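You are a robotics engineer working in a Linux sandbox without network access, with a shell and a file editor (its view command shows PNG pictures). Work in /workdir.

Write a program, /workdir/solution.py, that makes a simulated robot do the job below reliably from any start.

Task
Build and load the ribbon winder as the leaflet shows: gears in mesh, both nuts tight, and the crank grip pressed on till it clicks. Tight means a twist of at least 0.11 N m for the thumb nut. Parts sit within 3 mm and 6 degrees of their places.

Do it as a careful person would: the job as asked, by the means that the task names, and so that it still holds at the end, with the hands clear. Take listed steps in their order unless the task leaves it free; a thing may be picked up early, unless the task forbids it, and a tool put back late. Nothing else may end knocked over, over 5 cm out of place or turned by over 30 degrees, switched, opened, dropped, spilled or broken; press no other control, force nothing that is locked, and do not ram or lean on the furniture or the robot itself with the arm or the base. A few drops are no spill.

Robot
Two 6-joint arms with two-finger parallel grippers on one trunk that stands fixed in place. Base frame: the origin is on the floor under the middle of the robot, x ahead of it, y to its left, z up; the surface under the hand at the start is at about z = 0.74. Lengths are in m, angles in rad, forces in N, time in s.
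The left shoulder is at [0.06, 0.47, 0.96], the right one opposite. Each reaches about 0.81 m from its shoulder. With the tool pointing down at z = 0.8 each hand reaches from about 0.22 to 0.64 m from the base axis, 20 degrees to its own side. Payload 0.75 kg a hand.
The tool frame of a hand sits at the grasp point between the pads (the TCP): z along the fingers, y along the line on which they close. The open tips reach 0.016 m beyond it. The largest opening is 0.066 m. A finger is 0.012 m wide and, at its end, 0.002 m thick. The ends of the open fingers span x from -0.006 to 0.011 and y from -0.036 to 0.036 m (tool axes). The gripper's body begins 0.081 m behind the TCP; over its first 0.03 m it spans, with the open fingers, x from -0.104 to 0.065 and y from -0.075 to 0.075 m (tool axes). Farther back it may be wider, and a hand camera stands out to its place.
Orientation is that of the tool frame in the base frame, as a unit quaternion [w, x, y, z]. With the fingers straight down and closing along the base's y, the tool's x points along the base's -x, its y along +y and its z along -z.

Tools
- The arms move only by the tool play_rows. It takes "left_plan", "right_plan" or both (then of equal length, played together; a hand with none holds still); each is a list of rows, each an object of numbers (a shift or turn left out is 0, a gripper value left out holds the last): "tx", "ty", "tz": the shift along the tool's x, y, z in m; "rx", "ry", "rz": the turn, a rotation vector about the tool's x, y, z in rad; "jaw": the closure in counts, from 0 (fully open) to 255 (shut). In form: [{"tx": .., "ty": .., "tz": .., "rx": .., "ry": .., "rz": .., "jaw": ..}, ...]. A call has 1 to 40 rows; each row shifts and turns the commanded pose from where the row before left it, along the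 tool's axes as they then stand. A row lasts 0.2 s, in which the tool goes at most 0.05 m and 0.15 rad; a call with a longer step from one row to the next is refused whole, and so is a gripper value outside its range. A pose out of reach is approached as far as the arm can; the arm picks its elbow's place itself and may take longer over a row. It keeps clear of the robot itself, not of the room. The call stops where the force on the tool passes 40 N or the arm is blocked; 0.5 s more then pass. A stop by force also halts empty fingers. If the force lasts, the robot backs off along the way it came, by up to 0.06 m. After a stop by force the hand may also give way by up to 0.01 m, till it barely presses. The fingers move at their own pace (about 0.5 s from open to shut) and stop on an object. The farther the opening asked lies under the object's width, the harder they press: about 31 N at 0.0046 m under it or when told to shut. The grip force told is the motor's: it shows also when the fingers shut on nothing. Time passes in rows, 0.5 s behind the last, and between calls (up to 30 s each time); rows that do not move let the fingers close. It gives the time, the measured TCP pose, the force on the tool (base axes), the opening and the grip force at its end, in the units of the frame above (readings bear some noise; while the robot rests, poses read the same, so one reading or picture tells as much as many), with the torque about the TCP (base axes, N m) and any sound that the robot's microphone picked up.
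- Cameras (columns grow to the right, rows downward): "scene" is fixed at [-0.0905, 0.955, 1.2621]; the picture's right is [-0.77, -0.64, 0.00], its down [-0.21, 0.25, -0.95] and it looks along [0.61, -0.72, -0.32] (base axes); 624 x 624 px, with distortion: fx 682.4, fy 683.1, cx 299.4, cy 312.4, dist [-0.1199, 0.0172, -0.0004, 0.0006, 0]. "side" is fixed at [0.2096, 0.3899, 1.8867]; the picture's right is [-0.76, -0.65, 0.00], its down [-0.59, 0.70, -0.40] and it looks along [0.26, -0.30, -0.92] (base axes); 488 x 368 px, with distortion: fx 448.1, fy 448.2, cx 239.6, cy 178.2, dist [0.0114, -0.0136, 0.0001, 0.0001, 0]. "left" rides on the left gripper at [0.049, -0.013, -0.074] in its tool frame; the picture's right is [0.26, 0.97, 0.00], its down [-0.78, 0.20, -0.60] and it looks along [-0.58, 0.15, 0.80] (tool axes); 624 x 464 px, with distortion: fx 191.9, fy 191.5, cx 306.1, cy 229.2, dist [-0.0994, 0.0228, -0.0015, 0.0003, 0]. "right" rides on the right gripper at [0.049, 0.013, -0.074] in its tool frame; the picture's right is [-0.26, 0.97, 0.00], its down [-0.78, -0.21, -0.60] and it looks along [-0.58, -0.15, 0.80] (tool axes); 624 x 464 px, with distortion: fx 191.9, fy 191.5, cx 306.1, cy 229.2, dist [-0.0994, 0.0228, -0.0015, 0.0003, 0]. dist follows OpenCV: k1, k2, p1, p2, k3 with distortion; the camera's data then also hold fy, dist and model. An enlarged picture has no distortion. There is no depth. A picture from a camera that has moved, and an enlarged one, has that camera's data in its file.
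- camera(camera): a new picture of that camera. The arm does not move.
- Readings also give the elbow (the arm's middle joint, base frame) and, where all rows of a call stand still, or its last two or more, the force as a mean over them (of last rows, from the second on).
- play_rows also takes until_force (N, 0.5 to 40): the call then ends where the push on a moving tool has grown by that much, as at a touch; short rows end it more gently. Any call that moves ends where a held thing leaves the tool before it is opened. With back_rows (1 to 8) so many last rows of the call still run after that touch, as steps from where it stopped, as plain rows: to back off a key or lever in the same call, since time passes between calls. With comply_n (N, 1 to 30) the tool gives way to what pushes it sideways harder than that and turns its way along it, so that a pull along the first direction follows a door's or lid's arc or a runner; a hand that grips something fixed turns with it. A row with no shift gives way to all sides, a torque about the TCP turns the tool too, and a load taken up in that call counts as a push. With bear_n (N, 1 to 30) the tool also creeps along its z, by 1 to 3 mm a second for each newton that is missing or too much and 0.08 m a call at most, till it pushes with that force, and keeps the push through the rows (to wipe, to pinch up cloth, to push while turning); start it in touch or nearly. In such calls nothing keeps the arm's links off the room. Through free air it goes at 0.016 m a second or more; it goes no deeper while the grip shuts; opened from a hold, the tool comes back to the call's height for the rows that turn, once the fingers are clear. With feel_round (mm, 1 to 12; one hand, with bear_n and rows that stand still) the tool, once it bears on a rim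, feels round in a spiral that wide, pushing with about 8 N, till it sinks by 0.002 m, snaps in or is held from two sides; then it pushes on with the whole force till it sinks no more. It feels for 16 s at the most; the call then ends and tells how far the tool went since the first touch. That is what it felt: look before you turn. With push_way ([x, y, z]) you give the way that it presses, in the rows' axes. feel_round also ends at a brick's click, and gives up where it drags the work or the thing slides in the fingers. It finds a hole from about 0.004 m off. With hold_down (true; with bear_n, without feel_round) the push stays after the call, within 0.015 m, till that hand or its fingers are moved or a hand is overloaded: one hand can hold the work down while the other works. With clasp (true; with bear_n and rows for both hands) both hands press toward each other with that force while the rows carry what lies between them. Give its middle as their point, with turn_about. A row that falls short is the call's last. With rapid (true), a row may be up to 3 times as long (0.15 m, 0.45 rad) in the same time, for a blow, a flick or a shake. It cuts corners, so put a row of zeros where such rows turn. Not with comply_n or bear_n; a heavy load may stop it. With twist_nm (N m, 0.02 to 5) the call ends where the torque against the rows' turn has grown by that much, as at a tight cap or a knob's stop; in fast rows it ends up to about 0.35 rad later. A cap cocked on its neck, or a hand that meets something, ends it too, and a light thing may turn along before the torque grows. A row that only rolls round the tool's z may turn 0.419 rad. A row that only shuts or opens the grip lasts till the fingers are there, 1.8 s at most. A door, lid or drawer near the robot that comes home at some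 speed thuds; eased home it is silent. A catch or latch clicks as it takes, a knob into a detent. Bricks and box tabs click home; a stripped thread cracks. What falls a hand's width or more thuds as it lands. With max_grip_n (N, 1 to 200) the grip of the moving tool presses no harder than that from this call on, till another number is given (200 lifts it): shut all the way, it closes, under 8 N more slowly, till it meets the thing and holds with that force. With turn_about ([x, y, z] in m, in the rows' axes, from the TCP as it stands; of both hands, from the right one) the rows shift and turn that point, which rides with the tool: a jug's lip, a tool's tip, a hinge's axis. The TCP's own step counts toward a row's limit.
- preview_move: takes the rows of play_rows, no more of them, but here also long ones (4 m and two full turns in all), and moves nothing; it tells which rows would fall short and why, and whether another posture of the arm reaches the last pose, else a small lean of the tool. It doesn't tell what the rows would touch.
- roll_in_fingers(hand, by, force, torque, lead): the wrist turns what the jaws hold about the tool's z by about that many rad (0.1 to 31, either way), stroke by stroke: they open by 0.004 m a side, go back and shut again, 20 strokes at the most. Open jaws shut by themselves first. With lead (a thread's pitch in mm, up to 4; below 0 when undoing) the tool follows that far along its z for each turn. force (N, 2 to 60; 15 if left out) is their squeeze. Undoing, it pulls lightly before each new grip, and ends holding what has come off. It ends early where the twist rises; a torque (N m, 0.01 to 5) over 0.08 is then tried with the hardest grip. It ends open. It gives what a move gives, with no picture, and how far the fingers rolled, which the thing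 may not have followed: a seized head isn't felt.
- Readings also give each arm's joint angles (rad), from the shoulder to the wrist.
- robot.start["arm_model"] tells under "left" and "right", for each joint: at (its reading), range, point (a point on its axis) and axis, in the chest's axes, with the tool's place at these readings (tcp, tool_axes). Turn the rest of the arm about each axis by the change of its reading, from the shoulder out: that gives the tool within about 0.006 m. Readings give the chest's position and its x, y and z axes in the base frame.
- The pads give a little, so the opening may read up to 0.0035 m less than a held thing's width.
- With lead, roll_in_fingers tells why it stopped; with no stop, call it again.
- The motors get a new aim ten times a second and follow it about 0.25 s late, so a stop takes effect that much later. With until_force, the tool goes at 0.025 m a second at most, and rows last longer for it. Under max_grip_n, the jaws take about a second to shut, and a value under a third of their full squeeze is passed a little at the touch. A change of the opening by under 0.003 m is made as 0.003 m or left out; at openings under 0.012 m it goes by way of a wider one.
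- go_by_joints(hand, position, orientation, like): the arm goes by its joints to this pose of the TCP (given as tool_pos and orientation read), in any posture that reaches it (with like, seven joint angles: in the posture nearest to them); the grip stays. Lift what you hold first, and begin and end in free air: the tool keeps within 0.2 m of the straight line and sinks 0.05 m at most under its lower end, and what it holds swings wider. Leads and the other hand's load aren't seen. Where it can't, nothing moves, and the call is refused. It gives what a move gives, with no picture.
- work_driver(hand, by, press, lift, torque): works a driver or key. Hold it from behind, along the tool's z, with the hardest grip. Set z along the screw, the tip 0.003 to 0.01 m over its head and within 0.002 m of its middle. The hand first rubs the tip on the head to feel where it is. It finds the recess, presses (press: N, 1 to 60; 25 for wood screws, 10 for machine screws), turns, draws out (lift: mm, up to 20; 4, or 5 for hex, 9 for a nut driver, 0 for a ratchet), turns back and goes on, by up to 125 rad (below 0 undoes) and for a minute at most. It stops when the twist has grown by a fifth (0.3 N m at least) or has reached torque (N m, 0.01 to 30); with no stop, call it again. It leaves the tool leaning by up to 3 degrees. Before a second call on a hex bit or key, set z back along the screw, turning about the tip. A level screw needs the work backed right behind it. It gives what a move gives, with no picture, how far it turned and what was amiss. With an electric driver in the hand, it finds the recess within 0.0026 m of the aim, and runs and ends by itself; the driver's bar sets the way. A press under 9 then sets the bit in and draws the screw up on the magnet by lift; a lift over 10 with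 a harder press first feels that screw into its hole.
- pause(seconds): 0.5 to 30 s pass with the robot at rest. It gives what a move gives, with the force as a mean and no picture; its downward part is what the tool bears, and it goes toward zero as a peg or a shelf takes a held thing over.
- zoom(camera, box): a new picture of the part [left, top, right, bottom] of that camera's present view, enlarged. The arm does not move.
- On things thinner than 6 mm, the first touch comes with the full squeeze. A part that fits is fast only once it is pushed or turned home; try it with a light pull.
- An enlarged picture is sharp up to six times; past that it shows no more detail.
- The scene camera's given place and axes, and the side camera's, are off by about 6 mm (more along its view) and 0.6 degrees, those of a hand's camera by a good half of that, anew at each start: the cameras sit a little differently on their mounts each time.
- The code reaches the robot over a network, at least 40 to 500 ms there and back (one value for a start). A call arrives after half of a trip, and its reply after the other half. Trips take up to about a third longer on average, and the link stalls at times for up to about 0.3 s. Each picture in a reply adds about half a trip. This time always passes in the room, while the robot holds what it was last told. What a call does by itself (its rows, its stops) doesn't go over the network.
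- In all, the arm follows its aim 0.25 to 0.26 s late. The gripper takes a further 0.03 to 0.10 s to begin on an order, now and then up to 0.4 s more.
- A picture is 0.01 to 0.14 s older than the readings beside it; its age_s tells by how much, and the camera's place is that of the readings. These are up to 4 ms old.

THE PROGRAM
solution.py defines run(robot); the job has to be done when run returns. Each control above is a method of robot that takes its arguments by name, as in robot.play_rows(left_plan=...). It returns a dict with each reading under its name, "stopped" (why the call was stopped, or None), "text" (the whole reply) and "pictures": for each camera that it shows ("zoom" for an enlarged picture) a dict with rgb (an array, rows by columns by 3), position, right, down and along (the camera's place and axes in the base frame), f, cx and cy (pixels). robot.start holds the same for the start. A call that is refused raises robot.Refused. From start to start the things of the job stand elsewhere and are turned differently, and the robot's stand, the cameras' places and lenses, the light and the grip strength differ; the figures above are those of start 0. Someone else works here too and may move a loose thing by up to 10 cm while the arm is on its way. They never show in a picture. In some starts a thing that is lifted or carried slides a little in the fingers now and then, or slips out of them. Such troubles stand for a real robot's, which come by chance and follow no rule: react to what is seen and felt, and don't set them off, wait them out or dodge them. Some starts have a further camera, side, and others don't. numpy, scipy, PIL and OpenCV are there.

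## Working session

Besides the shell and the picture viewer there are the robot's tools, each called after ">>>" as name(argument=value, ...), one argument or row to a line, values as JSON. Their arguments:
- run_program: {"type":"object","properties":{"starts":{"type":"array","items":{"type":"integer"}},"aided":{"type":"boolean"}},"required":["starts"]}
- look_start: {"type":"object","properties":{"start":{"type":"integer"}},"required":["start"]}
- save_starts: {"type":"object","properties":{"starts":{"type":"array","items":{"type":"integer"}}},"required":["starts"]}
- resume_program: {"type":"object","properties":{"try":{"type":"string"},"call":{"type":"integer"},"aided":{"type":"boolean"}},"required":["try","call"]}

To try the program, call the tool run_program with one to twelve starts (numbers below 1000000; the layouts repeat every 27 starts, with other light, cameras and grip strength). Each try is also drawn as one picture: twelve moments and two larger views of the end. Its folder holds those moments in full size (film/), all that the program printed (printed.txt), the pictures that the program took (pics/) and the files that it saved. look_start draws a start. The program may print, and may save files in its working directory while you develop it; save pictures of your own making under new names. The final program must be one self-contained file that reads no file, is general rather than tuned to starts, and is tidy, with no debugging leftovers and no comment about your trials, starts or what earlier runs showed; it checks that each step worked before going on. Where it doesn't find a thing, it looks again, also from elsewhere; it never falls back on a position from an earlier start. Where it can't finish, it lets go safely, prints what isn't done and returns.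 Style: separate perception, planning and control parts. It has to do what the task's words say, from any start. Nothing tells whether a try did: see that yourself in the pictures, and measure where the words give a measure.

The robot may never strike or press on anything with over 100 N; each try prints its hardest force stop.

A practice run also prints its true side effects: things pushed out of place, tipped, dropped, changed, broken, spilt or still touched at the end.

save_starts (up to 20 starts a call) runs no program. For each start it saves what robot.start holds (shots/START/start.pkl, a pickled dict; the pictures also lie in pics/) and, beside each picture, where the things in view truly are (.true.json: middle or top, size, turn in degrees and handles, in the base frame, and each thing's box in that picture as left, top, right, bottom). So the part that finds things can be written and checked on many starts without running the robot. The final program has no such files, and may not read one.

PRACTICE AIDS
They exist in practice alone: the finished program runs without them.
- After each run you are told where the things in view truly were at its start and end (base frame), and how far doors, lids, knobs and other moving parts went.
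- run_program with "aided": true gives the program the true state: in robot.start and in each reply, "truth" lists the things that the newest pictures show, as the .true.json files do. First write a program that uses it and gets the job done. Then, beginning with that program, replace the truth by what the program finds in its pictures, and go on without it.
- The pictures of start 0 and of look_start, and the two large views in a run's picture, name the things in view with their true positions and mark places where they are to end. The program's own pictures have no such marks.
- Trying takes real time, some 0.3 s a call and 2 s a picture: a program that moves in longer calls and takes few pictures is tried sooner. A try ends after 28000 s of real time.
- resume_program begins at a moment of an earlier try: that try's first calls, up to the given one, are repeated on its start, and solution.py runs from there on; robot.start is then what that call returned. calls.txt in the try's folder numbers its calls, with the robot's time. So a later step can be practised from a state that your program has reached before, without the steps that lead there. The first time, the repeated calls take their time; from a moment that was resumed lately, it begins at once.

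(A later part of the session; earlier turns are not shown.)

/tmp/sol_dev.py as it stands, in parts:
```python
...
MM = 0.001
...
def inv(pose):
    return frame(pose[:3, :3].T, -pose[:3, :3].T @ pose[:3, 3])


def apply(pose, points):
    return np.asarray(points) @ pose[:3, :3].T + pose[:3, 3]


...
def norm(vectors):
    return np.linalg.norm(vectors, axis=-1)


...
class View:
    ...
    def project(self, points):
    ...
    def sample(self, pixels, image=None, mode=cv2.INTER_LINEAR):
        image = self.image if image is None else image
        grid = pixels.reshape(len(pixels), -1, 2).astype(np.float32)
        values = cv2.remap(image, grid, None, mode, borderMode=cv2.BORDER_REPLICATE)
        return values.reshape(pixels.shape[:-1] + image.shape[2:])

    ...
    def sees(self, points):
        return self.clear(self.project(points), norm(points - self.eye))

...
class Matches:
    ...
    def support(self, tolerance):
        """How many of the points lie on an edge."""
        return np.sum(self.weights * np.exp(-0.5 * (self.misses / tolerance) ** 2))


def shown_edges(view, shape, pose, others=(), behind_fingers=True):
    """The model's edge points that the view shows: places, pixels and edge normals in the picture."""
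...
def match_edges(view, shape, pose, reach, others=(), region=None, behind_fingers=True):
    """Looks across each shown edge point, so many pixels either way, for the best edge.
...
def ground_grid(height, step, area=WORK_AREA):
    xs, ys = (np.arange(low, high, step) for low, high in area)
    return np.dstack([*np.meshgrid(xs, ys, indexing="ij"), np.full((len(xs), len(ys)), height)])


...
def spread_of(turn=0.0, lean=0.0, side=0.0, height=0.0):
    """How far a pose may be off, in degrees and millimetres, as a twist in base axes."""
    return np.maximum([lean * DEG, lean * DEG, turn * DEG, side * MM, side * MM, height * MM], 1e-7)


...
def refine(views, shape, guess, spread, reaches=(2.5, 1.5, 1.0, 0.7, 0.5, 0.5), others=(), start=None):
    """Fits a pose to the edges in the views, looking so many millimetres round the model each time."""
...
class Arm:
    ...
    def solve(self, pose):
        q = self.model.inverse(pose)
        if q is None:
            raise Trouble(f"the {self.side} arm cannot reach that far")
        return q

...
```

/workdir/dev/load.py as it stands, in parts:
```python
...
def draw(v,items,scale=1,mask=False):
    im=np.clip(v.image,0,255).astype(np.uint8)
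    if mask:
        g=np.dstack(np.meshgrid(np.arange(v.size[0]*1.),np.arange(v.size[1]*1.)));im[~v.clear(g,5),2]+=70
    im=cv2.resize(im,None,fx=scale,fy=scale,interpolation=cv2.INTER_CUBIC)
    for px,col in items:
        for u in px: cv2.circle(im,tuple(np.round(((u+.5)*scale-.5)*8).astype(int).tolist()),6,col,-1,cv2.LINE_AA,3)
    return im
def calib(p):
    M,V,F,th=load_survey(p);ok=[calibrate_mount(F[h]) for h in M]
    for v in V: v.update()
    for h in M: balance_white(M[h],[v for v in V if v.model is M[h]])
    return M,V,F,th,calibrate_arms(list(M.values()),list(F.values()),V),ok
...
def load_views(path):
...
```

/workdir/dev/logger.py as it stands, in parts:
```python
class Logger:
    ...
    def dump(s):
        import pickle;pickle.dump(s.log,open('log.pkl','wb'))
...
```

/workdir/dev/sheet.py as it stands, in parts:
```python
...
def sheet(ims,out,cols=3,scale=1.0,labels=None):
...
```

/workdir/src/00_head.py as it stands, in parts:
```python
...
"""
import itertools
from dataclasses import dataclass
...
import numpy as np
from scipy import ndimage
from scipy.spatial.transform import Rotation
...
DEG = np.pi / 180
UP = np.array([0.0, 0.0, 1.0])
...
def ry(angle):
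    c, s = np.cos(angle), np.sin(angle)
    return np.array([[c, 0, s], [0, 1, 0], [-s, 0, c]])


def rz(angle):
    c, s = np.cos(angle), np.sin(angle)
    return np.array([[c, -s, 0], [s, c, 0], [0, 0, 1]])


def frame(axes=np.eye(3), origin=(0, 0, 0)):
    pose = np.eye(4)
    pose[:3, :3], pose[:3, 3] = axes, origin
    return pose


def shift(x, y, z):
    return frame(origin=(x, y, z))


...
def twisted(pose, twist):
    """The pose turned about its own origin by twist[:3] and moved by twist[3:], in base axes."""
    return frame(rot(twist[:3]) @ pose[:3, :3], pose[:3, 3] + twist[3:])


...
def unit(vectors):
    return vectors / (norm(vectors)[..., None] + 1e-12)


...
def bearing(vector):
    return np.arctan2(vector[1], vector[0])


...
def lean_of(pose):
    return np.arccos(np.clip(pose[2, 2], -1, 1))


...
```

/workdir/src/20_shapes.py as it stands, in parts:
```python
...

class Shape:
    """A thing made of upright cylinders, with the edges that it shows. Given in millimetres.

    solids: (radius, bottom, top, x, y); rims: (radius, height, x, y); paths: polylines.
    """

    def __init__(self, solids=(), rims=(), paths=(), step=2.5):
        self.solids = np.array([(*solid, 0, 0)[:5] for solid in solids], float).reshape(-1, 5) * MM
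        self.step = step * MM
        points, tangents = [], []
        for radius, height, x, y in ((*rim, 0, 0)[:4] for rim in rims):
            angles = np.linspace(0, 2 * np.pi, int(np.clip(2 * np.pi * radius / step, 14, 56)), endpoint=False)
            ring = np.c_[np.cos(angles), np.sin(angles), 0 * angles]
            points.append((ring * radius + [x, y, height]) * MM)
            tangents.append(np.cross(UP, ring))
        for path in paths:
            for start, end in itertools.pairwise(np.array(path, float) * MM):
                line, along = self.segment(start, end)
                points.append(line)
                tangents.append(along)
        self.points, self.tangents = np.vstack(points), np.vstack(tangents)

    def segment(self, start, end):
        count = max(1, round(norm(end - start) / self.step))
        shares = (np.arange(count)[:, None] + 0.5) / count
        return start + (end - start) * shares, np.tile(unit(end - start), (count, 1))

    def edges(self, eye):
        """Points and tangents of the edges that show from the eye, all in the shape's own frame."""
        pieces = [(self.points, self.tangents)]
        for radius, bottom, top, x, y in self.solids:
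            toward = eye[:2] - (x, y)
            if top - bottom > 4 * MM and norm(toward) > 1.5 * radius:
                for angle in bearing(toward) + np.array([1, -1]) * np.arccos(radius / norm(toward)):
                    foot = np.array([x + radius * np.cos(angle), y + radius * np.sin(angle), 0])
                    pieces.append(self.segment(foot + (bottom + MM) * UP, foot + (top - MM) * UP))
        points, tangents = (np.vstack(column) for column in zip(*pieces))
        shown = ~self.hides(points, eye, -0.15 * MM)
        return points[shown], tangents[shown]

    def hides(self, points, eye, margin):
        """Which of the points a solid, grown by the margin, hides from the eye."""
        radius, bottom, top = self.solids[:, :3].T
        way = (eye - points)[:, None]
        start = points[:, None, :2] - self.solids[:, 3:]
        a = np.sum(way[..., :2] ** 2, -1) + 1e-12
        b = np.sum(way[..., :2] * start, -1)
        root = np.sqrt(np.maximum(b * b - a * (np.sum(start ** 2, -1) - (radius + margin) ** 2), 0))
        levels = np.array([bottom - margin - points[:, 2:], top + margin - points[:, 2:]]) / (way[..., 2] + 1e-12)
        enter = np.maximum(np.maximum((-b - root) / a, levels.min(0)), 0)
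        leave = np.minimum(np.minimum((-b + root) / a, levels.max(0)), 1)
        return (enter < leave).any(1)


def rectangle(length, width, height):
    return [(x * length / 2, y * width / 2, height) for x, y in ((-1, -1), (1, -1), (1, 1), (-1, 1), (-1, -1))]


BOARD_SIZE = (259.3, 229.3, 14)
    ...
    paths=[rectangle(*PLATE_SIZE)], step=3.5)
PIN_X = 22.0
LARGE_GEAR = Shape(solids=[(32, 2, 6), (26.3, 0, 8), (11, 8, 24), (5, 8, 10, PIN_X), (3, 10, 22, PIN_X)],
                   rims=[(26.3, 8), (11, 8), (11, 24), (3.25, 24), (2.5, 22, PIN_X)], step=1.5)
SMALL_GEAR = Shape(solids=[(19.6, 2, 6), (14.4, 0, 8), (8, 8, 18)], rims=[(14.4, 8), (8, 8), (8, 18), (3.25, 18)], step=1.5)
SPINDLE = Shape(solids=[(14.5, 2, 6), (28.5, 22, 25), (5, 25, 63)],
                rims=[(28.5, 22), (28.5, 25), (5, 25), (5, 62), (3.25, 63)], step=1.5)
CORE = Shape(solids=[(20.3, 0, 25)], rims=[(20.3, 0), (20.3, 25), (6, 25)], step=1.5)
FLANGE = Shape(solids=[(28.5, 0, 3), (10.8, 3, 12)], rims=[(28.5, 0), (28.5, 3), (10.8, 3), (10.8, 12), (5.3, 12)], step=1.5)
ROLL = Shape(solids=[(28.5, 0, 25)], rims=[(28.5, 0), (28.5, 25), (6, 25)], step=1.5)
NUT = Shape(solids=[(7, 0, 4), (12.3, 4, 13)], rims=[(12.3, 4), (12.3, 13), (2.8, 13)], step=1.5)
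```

```bash
cd /workdir; cat dev/load.py dev/logger.py dev/e6.py dev/build.sh dev/dims.py dev/sheet.py; ls runs/008_start1 runs/007_start0 shots | head -80
```

```text
import sys,glob,pickle,time; sys.path.insert(0,'/workdir/dev')
from sheet import sheet
def source(upto=99): return ''.join(open(f).read() for f in sorted(glob.glob('/workdir/src/*.py')) if int(f.split('/')[-1][:2])<=upto)
open('/tmp/sol_dev.py','w').write(source()); sys.path.insert(0,'/tmp')
from sol_dev import *
np.set_printoptions(suppress=True,linewidth=190,precision=2)
def load_survey(path):
    L=pickle.load(open(path+'/log.pkl','rb'));S=L[0][2];M={h:ArmModel(h,S) for h in SIDES};V=[];F={};th={};last=S
    for n,a,r in L:
        if r and 'time_s' in r: last=r
        if r and 'truth' in r: 
            c={}
            for t in r['truth']: c.setdefault(t['name'],[]).append(t)
            for k in c:
                if len(c[k])>=len(th.get(k,[])): th[k]=c[k]
        if n=='camera': V.append(View(r['pictures'][a['camera']],M[a['camera']],last))
        if n=='zoom' and a['camera'] not in F: F[a['camera']]=View(r['pictures']['zoom'],M[a['camera']],last)
    return M,V,F,th
def draw(v,items,scale=1,mask=False):
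    im=np.clip(v.image,0,255).astype(np.uint8)
    if mask:
        g=np.dstack(np.meshgrid(np.arange(v.size[0]*1.),np.arange(v.size[1]*1.)));im[~v.clear(g,5),2]+=70
    im=cv2.resize(im,None,fx=scale,fy=scale,interpolation=cv2.INTER_CUBIC)
    for px,col in items:
        for u in px: cv2.circle(im,tuple(np.round(((u+.5)*scale-.5)*8).astype(int).tolist()),6,col,-1,cv2.LINE_AA,3)
    return im
def calib(p):
    M,V,F,th=load_survey(p);ok=[calibrate_mount(F[h]) for h in M]
    for v in V: v.update()
    for h in M: balance_white(M[h],[v for v in V if v.model is M[h]])
    return M,V,F,th,calibrate_arms(list(M.values()),list(F.values()),V),ok
def plot(series,w=760,h=160):
    im=np.full((h,w,3),255,np.uint8);lo=min(np.min(s) for s in series)-1;hi=max(np.max(s) for s in series)+1
    for g in np.arange(np.ceil(lo/10)*10,hi,10): y=int((hi-g)/(hi-lo)*h);cv2.line(im,(0,y),(w,y),(220,220,220));cv2.putText(im,'%d'%g,(0,y),0,.35,(0,0,0))
    for s,c in zip(series,((0,0,255),(255,0,0),(0,160,0))):
        P=np.c_[np.linspace(20,w-5,len(s)),(hi-np.array(s))/(hi-lo)*h].astype(np.int32);cv2.polylines(im,[P],False,c,1,cv2.LINE_AA)
        for p in P: cv2.circle(im,tuple(p.tolist()),2,c,-1)
    return im
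def load_views(path):
    "all views of a run with the logged calibration; each has .tag (last note) and .i"
    L=pickle.load(open(path+'/log.pkl','rb'));S=L[0][2];M={h:ArmModel(h,S) for h in SIDES};last=S;V=[];tag=None;poses=None
    for n,a,r in L:
        if n=='note' and a[0]=='cal':
            poses=a[2]
            for h in M: M[h].errors,M[h].tint=a[1][h]
    for i,(n,a,r) in enumerate(L):
        if n=='note': tag=a
        elif 'time_s' in r: last=r
        if n in('camera','zoom') and a['camera'] in M:
            v=View(list(r['pictures'].values())[0],M[a['camera']],last);v.tag=tag;v.i=i;v.kind=n;V.append(v)
    return M,V,poses,L

class Logger:
    def __init__(s,robot):
        s._r=robot;s.start=robot.start;s.Refused=robot.Refused;s.log=[('start',{},robot.start)]
    def __getattr__(s,n):
        def f(**k):
            r=getattr(s._r,n)(**k);s.log.append((n,k,r));return r
        return f
    def note(s,*a): s.log.append(('note',a,None))
    def dump(s):
        import pickle;pickle.dump(s.log,open('log.pkl','wb'))
np.set_printoptions(suppress=True,linewidth=190,precision=2)
SURVEY=[((0.42,0.33,0.98),0,25),((0.52,0.38,0.95),0,25),((0.50,0.38,0.96),85,10),((0.50,0.17,0.96),-60,5),((0.45,0.10,0.95),10,25),((0.36,0.12,0.96),55,10)]
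def park(a): a.swing(hand_pose([0.3,SIDES[a.side]*0.45,1.0],0))
def zoom_at(a,p,r):
    v=View(robot_start['pictures'][a.side],a.model,a.link.reply);u=v.project(np.array([p]))[0];w=max(52,r/norm(p-v.eye)*192*1.15)
    return a.zoom(np.clip([u[0]-w,u[1]-w,u[0]+w,u[1]+w],0,[624,464,624,464]))
def run(robot):
    global robot_start
    robot=Logger(robot);robot_start=robot.start
    try:
        link=Link(robot);arms={h:Arm(link,h) for h in SIDES};V=[];F=[]
        park(arms['left'])
        for h,sg in SIDES.items():
            a=arms[h];a.swing(hand_pose([0.27,sg*0.2,0.9],0,-0.2));F.append(a.zoom([180,140,440,333]));print(calibrate_mount(F[-1]))
            for p,yaw,tilt in SURVEY:
                a.swing(hand_pose([p[0],sg*p[1],p[2]],-sg*yaw*DEG,tilt*DEG));V.append(a.look())
            balance_white(a.model,V[-6:]);park(a)
        poses=calibrate_arms([a.model for a in arms.values()],F,V)
        th={}
        for n,k,r in robot.log:
            for t in (r or {}).get('truth',[]): th[t['name']]=t
        d=np.r_[poses[2][:2,3]-th['winder base']['centre'][:2],0];print(d/MM,poses[0][2,3],[a.model.errors for a in arms.values()])
        robot.note('cal',{h:(a.model.errors,a.model.tint) for h,a in arms.items()},poses)
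        for h,names in(('left',('geared spindle','empty core','top flange','supply roll')),('right',('large gear','small gear','thumb nut','crank grip'))):
            a=arms[h]
            for n in names:
                p=np.array(th[n]['centre'])+d;hd=bearing(p-a.model.shoulder)
                for dy,tilt,up in((0,.45,.06),(.7,.8,.04)):
                    T=hand_pose(p+UP*up-rz(hd+dy)[:,0]*.01,hd+dy,tilt)
                    if a.model.inverse(T) is None or a.model.inverse(T)[2]<.5: continue
                    if dy==0: a.swing(raised(T,.05))
                    a.swing(T);e=twist_between(a.pose,T);a.settle(T,within=1*MM);print(n,e[3:]/MM,twist_between(a.pose,T)[3:]/MM,a.lag.T.ravel()*1000)
                    robot.note('part',n,p);zoom_at(a,p,.04 if 'nut' not in n else .02)
                a.line(raised(a.pose,.05))
            if h=='left': park(a)
        B=poses[2]
        if np.cos(yaw_of(B)-th['winder base']['yaw']*DEG)<0: B=B@frame(rz(np.pi))
        p=apply(B,[-.006,0,.06]);hd=bearing(p-a.model.shoulder);tilt=np.arcsin(np.clip((norm((p-a.model.shoulder)[:2])-.56)/.215,0,1));print('tilt',tilt)
        T=hand_pose(p+rz(hd)[:,0]*.002,hd,tilt);a.swing(raised(T,.06));robot.note('base',B);a.look();a.jaws(.03);a.line(T,.008);a.settle(T);a.look()
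        def f(): r=link.call('pause',seconds=1.0);print(r['right_mean force'],r['right_ft_torque'],a.gap,r['right_gripper_force'],apply(a.pose,PINCH)/MM,[(t['centre'],t.get('yaw'),t.get('tilt')) for t in r.get('truth',[]) if t['name']=='winder base'])
        f();a.jaws(0);f()
        for z in(.01,.02,.03): a.line(raised(T,z),.005);f()
        a.look();link.call('camera',camera='scene')
        g=np.array([.34,-.01,p[2]+.03]);T=hand_pose(g,bearing(g-a.model.shoulder),tilt);a.swing(T,.4);f();a.look()
        a.line(raised(T,-.032),.004,free=False);f();a.jaws(.04);a.line(raised(T,.06));a.look();link.call('camera',camera='scene');print(link.reply['text'][-200:])
    finally: robot.dump()
cd /workdir; cat src/*.py dev/logger.py dev/$1.py > solution.py; python -m py_compile solution.py && rm -rf __pycache__
from load import *
def slide(v,shape,T,r=0.012,others=()):
    best=[]
    P,px,n=shown_edges(v,shape,T,others);gx,gy=(cv2.Sobel(cv2.GaussianBlur(np.sqrt(v.image),(0,0),1.5),cv2.CV_32F,*d) for d in((1,0),(0,1)))
    D=ground_grid(0,.001,((-r,r),)*2).reshape(-1,3);u=v.project(P[None]+D[:,None]);s=np.minimum(norm(v.sample(u,gx)*n[:,:1]+v.sample(u,gy)*n[:,1:]),3).sum(1)
    return shift(*D[s.argmax()])@T
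def dims(groups,shape,centres=((0,0),),free=True):
    "groups: list of (views,pose). solves per rim dr,dz and per side dr"
    keys={};rows=[];N=sum(len(g[0]) for g in groups)
    for gi,(V,T) in enumerate(groups):
        for v in V:
            m=match_edges(v,shape,T,max(2,.0006*pixels_per_metre(v,T)));P,px,n=shown_edges(v,shape,T);loc=apply(inv(T),P)/MM
            pts,tan=shape.edges(apply(inv(T),v.eye))
            for i in np.where(m.weights>.4)[0]:
                t=tan[norm(pts/MM-loc[i]).argmin()];c=min(centres,key=lambda c:abs((loc[i,:2]-c)@t[:2]) if abs(t[2])<.5 else norm(loc[i,:2]-c));d=np.r_[loc[i,:2]-c,0]
                k=(c,round(norm(d),1),round(loc[i,2],1) if abs(t[2])<.5 else 'side');j=keys.setdefault(k,len(keys))
                rows.append((gi,j,m.rows[i],m.rows[i,3:]@T[:3,:3]@unit(d),m.rows[i,3:]@T[:3,2],m.misses[i],m.weights[i]))
    G=len(groups);A=np.zeros((len(rows),6*G+2*len(keys)));b=np.array([r[5] for r in rows]);w=np.array([r[6] for r in rows])
    for i,(gi,j,r,a,c,_,_) in enumerate(rows): A[i,6*gi:6*gi+6]=r;A[i,6*G+2*j:6*G+2*j+2]=a,c
    s=np.r_[np.tile(spread_of(5,.2,3,.3),G),[.002]*2*len(keys)];x=np.zeros(A.shape[1])
    for it in range(8):
        W=w/(1+((b-A@x)/.7)**2)/4;H=A.T@(A*W[:,None])+np.diag(s**-2);x=np.linalg.solve(H,A.T@(W*b))
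    J=np.array([r[1] for r in rows])
    for k,j in keys.items():
        if (J==j).sum()>3: print('   ',k,'n',(J==j).sum(),'r %.2f'%(k[1]+x[6*G+2*j]/MM),'' if k[2]=='side' else 'z %.2f'%(k[2]+x[6*G+2*j+1]/MM),'res %.2f'%np.median(abs(b-A@x)[J==j]))
    print('    dz',x[5:6*G:6]/MM,[round(T[2,3]/MM,1) for V,T in groups])
if __name__=='__main__':
  R=[load_views(p) for p in('runs/008_start1','runs/008_start4')];ims=[]
  for n,sh in(('geared spindle',SPINDLE),('empty core',CORE),('top flange',FLANGE),('supply roll',ROLL),('large gear',LARGE_GEAR),('small gear',SMALL_GEAR),('thumb nut',NUT)):
    print(n);G=[]
    for k,(M,V,poses,L) in enumerate(R):
        if (n,k) in(('empty core',0),('top flange',1)): continue
        V=[v for v in V if v.tag and v.tag[:2]==('part',n)];p=V[0].tag[2];T=slide(V[0],sh,frame(rz(-np.pi/2+(np.pi if n=='large gear' else 0)),[p[0],p[1],poses[0][2,3]+.014]))
        if n=='large gear':
            T=refine(V,sh,T,spread_of(0,0,5,2));T=max((T@frame(rz(a)) for a in np.arange(0,360,3)*DEG),key=lambda T:sum(match_edges(v,sh,T,4).support(2) for v in V))
        T=refine(V,sh,T,spread_of(5,.2,5,2));G.append((V,T))
        v=V[0];u=v.project(T[None,:3,3]+[0,0,.012])[0];im=draw(v,[(shown_edges(v,sh,T)[1],(0,255,0))],1.0)
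        if len(G)==1: ims.append(im[:,100:524])
    dims(G,sh,((0,0),(PIN_X,0)) if n=='large gear' else((0,0),))
  sheet(ims,'/tmp/a.png',4)
import sys, pickle, numpy as np, cv2
def sheet(ims,out,cols=3,scale=1.0,labels=None):
    h=max(i.shape[0] for i in ims);w=max(i.shape[1] for i in ims)
    rows=(len(ims)+cols-1)//cols
    W=np.zeros((rows*h,cols*w,3),np.uint8)
    for k,i in enumerate(ims):
        i=np.ascontiguousarray(i).copy()
        if labels: cv2.putText(i,str(labels[k]),(5,20),cv2.FONT_HERSHEY_SIMPLEX,0.6,(255,0,255),2)
        W[k//cols*h:k//cols*h+i.shape[0],k%cols*w:k%cols*w+i.shape[1]]=i
    if scale!=1: W=cv2.resize(W,None,fx=scale,fy=scale,interpolation=cv2.INTER_AREA if scale<1 else cv2.INTER_CUBIC)
    cv2.imwrite(out,W[...,::-1])
def pics(path):
    L=pickle.load(open(path+'/log.pkl','rb'))
    return [(i,list(r['pictures'].values())[0]) for i,(n,k,r) in enumerate(L) if n in('camera','zoom')]
runs/007_start0:
calls.txt
film
film.png
log.pkl
pics
printed.txt
solution.py

runs/008_start1:
calls.txt
film
film.png
log.pkl
pics
printed.txt
solution.py

shots:
0
1
10
11
12
13
14
15
16
17
18
19
2
3
4
5
6
7
8
9
```

View /workdir/start0/pics/000_scene.png

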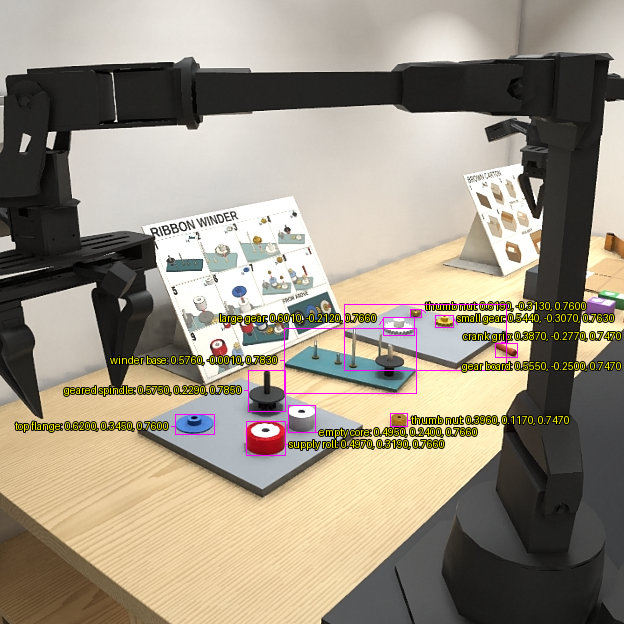

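```bash
cd /workdir; cat > dev/t.py <<'E'
from load import *
import os
ims=[];D={}
for k in (0,1,2,3,4,5,7,8,9,10):
    M,V,F,th,poses,ok=calib('runs/007_start%d'%k)
    D[k]=({h:(M[h].errors,M[h].tint) for h in M},poses)
    g=ground_grid(0,.0015,((.18,.80),(-.55,.5)));h=np.zeros(g.shape[:2])
    for P in poses[:2]: h[np.all(abs(apply(inv(P),g)[...,:2])<np.array(BOARD_SIZE[:2])*MM/2,-1)]=.014
    g[...,2]=poses[0][2,3]+h+.011
    S=0;W=0
    for v in V:
        w=v.sees(g)/norm(g-v.eye)**6;S=S+v.sample(v.project(g))*w[...,None];W=W+w
    ims.append((S/(W[...,None]+1e-9))[::-1,::-1].astype(np.uint8))
pickle.dump(D,open('dev/cal007.pkl','wb'))
sheet(ims[:6],'/tmp/a.png',2);sheet(ims[6:],'/tmp/b.png',2)
E
python dev/t.py
```

```text
(no output)
```

View /tmp/a.png

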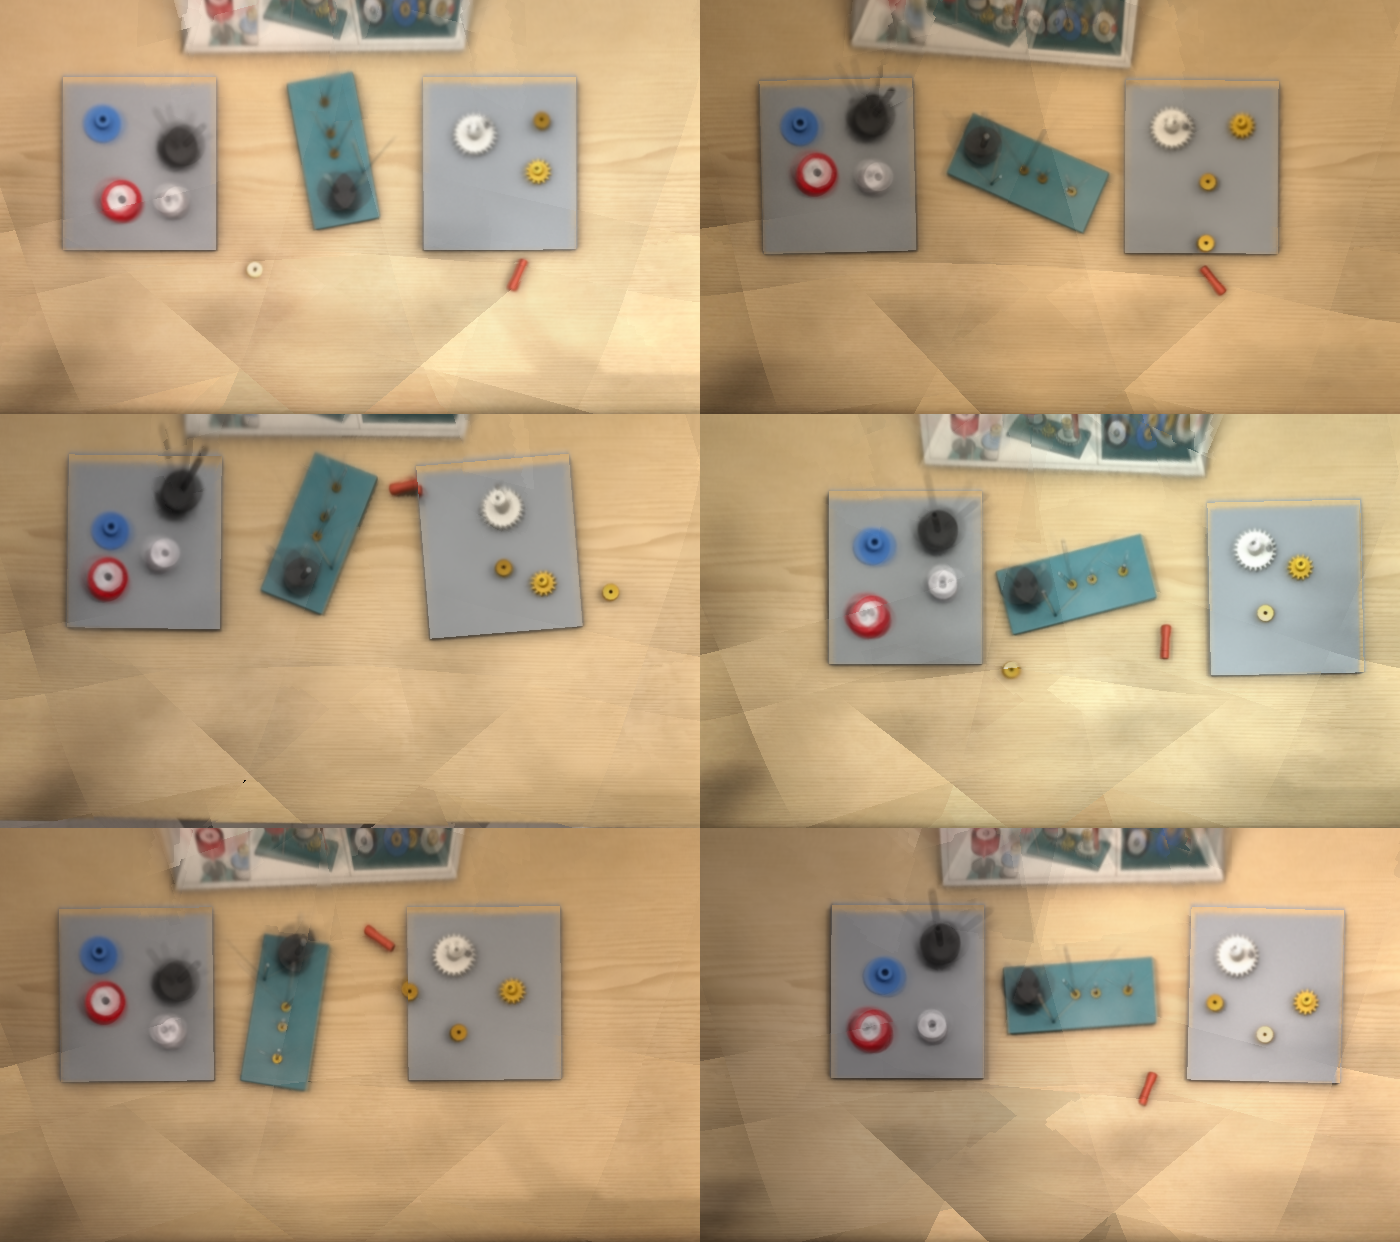

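```bash
cd /workdir; cat > dev/t.py <<'E'
from load import *
ims=[]
for p in('runs/008_start1','runs/008_start4'):
    M,V,poses,L=load_views(p)
    for v in V:
        if v.tag and v.tag[:2]==('part','crank grip'): ims.append(draw(v,[])[40:420,60:564])
sheet(ims,'/tmp/a.png',2)
E
python dev/t.py
```

```text
(no output)
```

View /tmp/a.png

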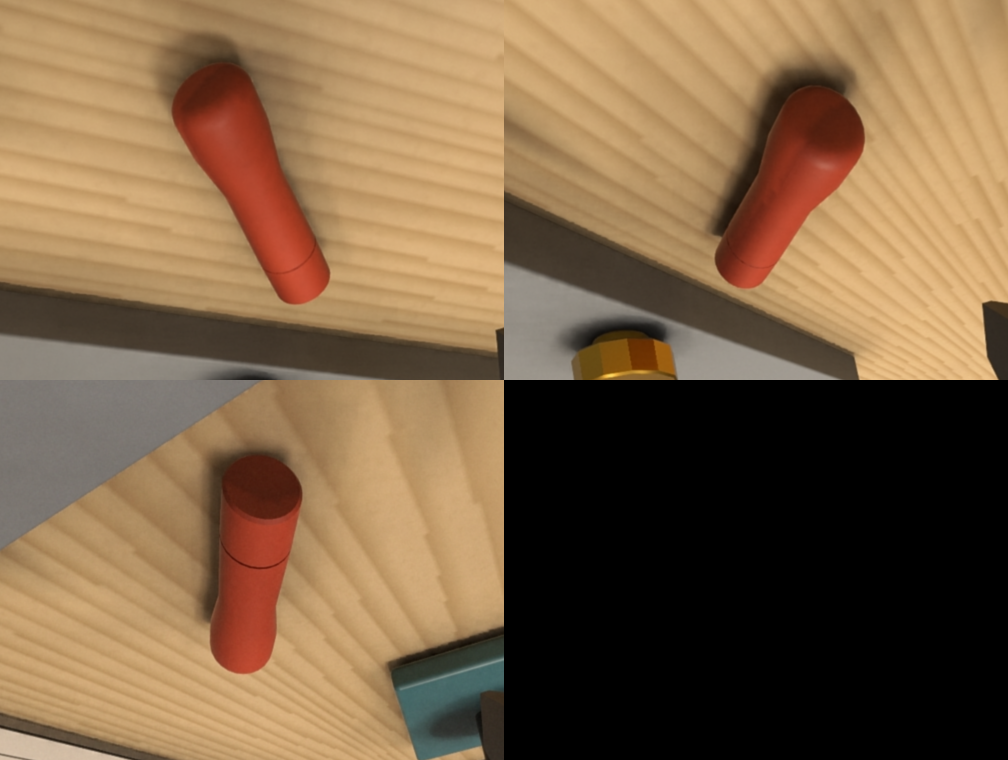

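```bash
cd /workdir; python - <<'E'
s=open('src/20_shapes.py').read()
a=s.index('class Shape');b=s.index('    def segment')
s=s[:a]+'''class Shape:
    """A thing made of upright cylinders, with the edges that it shows. Given in millimetres.

    solids: (radius, bottom, top, x, y); rims: (radius, height, x, y); paths: polylines.
    """

    def __init__(self, solids=(), rims=(), paths=(), step=1.5):
        self.solids = np.array([(*solid, 0, 0)[:5] for solid in solids], float).reshape(-1, 5) * MM
        self.step = step * MM
        points, tangents = [], []
        for radius, height, x, y in ((*rim, 0, 0)[:4] for rim in rims):
            ring = circle(int(np.clip(2 * np.pi * radius / step, 14, 56)))
            points.append((ring * radius + [x, y, height]) * MM)
            tangents.append(np.cross(UP, ring))
        for path in paths:
            for start, end in itertools.pairwise(np.array(path, float) * MM):
                line, along = self.segment(start, end)
                points.append(line)
                tangents.append(along)
        self.points, self.tangents = np.vstack(points), np.vstack(tangents)

    @functools.cached_property
    def skin(self):
        """Points all over the solids' surface."""
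        rings = []
        for radius, bottom, top, x, y in self.solids:
            section = [(radius, z) for z in np.arange(bottom, top, 2 * MM)]
            section += [(r, z) for r in np.arange(radius, 0, -1.2 * MM) for z in (bottom, top)]
            rings += [circle(int(r / MM * 5) + 3) * r + [x, y, z] for r, z in section]
        return np.vstack(rings)

'''+s[b:]
a=s.index('    def edges');b=s.index('    def hides')
s=s[:a]+'''    def outline(self, eye):
        """Pieces of the curved sides' outline as seen from the eye."""
        for radius, bottom, top, x, y in self.solids:
            toward = eye[:2] - (x, y)
            if top - bottom > 4 * MM and norm(toward) > 1.5 * radius:
                for angle in bearing(toward) + np.array([1, -1]) * np.arccos(radius / norm(toward)):
                    foot = np.array([x + radius * np.cos(angle), y + radius * np.sin(angle), 0])
                    yield self.segment(foot + (bottom + MM) * UP, foot + (top - MM) * UP)

    def edges(self, eye):
        """Points and tangents of the edges that show from the eye, all in the shape's own frame."""
        pieces = [(self.points, self.tangents), *self.outline(eye)]
        points, tangents = (np.vstack(column) for column in zip(*pieces))
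        shown = ~self.hides(points, eye, -0.15 * MM)
        return points[shown], tangents[shown]

'''+s[b:]
a=s.index('def rectangle')
s=s[:a]+'''class Lathe(Shape):
    """A smoothly turned thing, given by (radius, height) along its profile."""

    def __init__(self, profile, rims):
        super().__init__([(min(a[0], b[0]), a[1], b[1]) for a, b in itertools.pairwise(profile)], rims)
        lengths = np.r_[0, np.cumsum(norm(np.diff(profile, axis=0)))]
        self.profile = interpolate.PchipInterpolator(lengths, np.array(profile) * MM)
        self.stations = np.arange(0.7, lengths[-1], 1.2)

    def outline(self, eye):
        (radius, height), (widening, rise) = self.profile(self.stations).T, self.profile(self.stations, 1).T
        cosine = (radius + widening / rise * (eye[2] - height)) / (norm(eye[:2]) + 1e-9)
        keep = abs(cosine) < 1
        for sign in (1, -1):
            angle = bearing(eye) + sign * np.arccos(np.clip(cosine, -1, 1))
            points = np.c_[radius * np.cos(angle), radius * np.sin(angle), height]
            normals = np.c_[rise * np.cos(angle), rise * np.sin(angle), -widening]
            yield points[keep], unit(np.cross(normals, eye - points))[keep]


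def circle(count):
    angles = np.linspace(0, 2 * np.pi, count, endpoint=False)
    return np.c_[np.cos(angles), np.sin(angles), 0 * angles]


'''+s[a:]
a=s.index('PIN_X = 22')
s=s[:a]+'''PIN_X = 22.0
LARGE_GEAR = Shape(solids=[(32, 2, 6), (26.4, 0, 8), (11, 8, 23.9), (5, 8, 10, PIN_X), (3, 10, 22, PIN_X)],
                   rims=[(26.4, 8), (11, 8), (11, 23.9), (3.25, 24), (2.5, 22, PIN_X)])
SMALL_GEAR = Shape(solids=[(19.6, 2, 6), (14.4, 0, 8), (8, 8, 17.9)], rims=[(14.4, 8), (8, 8), (8, 17.9), (3.25, 18)])
SPINDLE = Shape(solids=[(14.5, 2, 6), (7, 0, 22), (28.5, 22, 25), (4.95, 25, 63)],
                rims=[(28.5, 22), (28.5, 25), (4.95, 25), (4.95, 62.2), (3.25, 63)])
CORE = Shape(solids=[(20.3, 0, 25)], rims=[(20.3, 0), (20.3, 25), (6.1, 25)])
FLANGE = Shape(solids=[(28.6, 0, 3), (11, 3, 12)], rims=[(28.6, 0), (28.6, 3), (11, 3), (11, 12), (5.35, 12)])
ROLL = Shape(solids=[(28.5, 0, 25)], rims=[(28.5, 0.3), (28.5, 25), (6, 25)])
NUT = Shape(solids=[(7, 0, 4), (12.25, 4, 13)], rims=[(7, 0), (12.25, 4.2), (12.25, 12.9), (2.8, 13)])
GRIP = Lathe(profile=[(6.5, 0), (6.5, 10), (6.1, 17), (6.0, 24), (6.7, 32), (7.5, 40), (7.3, 45), (6.2, 48.6), (4.5, 50)],
             rims=[(6.4, 0), (6.5, 10)])
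'''
open('src/20_shapes.py','w').write(s)
s=open('src/00_head.py').read()
s=s.replace('import itertools','import functools\nimport itertools').replace('from scipy import ndimage','from scipy import interpolate, ndimage')
open('src/00_head.py','w').write(s)
E
cat > dev/t.py <<'E'
from load import *
from scipy.optimize import least_squares
G=[]
for p in('runs/008_start1','runs/008_start4'):
    M,V,poses,L=load_views(p);V=[v for v in V if v.tag and v.tag[:2]==('part','crank grip')];c=V[0].tag[2].copy();c[2]=poses[0][2,3]+.007
    best=[]
    for a in np.arange(0,360,20)*DEG:
        T=frame(rz(a)@ry(np.pi/2),c)@shift(0,0,-.025)
        T=refine(V,GRIP,T,spread_of(15,3,6,2),(6,4,3,2,1.5,1,.7,.5,.5));best.append((sum(match_edges(v,GRIP,T,3).support(1.5) for v in V),a,T))
    best.sort(key=lambda b:-b[0]);print([(round(b[0]),round(b[1]/DEG)) for b in best[:8]]);G.append([V,best[0][2]])
prof=np.array([(6.5, 0), (6.5, 10), (6.1, 17), (6.0, 24), (6.7, 32), (7.5, 40), (7.3, 45), (6.2, 48.6), (4.5, 50)])
for it in range(5):
    sh=Lathe([tuple(p) for p in prof],[(6.4,0),(6.5,10)]);A=[];b=[];w=[]
    for gi,(V,T) in enumerate(G):
        for v in V:
            m=match_edges(v,sh,T,5);loc=apply(inv(T),shown_edges(v,sh,T)[0])/MM
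            for i in range(len(loc)):
                r=np.zeros(12+len(prof));r[6*gi:6*gi+6]=m.rows[i];d=T[:3,:3]@unit(loc[i]*[1,1,0])
                r[12:]=(m.rows[i,3:]@d)*np.array([np.interp(loc[i,2],prof[:,1],e) for e in np.eye(len(prof))]);A.append(r);b.append(m.misses[i]);w.append(m.weights[i])
    A,b,w=map(np.array,(A,b,w));W=w/(1+(b/1.5)**2);s=np.r_[np.tile(spread_of(5,2,2,.3),2),[.0003]*len(prof)]
    x=np.linalg.solve(A.T@(A*W[:,None])+np.diag(s**-2),A.T@(W*b));prof[:,0]+=x[12:]/MM
    for gi in(0,1): G[gi][1]=twisted(G[gi][1],x[6*gi:6*gi+6])
    print(prof[:,0],np.median(abs(b)),[(round(lean_of(T)/DEG,1),round(T[2,3]/MM,1)) for V,T in G])
sheet([draw(v,[(shown_edges(v,sh,T)[1],(0,255,0))])[70:370,150:474] for V,T in G for v in V],'/tmp/a.png',3)
E
python dev/t.py
```

```text
[(175, 220), (118, 20), (106, 40), (60, 240), (53, 200), (38, 60), (36, 340), (32, 80)]
[(108, 60), (63, 240), (55, 220), (27, 40), (24, 80), (18, 100), (18, 280), (16, 180)]
[6.46 6.46 6.25 6.04 6.37 7.42 7.4  6.38 4.5 ] 0.5621942467987537 [(np.float64(88.5), np.float64(748.5)), (np.float64(88.5), np.float64(746.0))]
[6.43 6.43 6.26 6.03 6.31 7.42 7.41 6.51 4.54] 0.29666121304035187 [(np.float64(88.5), np.float64(748.5)), (np.float64(88.8), np.float64(746.2))]
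[6.4  6.43 6.26 6.02 6.29 7.41 7.42 6.58 4.56] 0.30099135637283325 [(np.float64(88.5), np.float64(748.5)), (np.float64(88.9), np.float64(746.2))]
[6.38 6.43 6.26 6.02 6.29 7.42 7.42 6.63 4.57] 0.2942325100302696 [(np.float64(88.5), np.float64(748.5)), (np.float64(89.0), np.float64(746.2))]
[6.36 6.42 6.26 6.02 6.29 7.42 7.42 6.67 4.56] 0.30182553827762604 [(np.float64(88.5), np.float64(748.5)), (np.float64(89.0), np.float64(746.2))]
```

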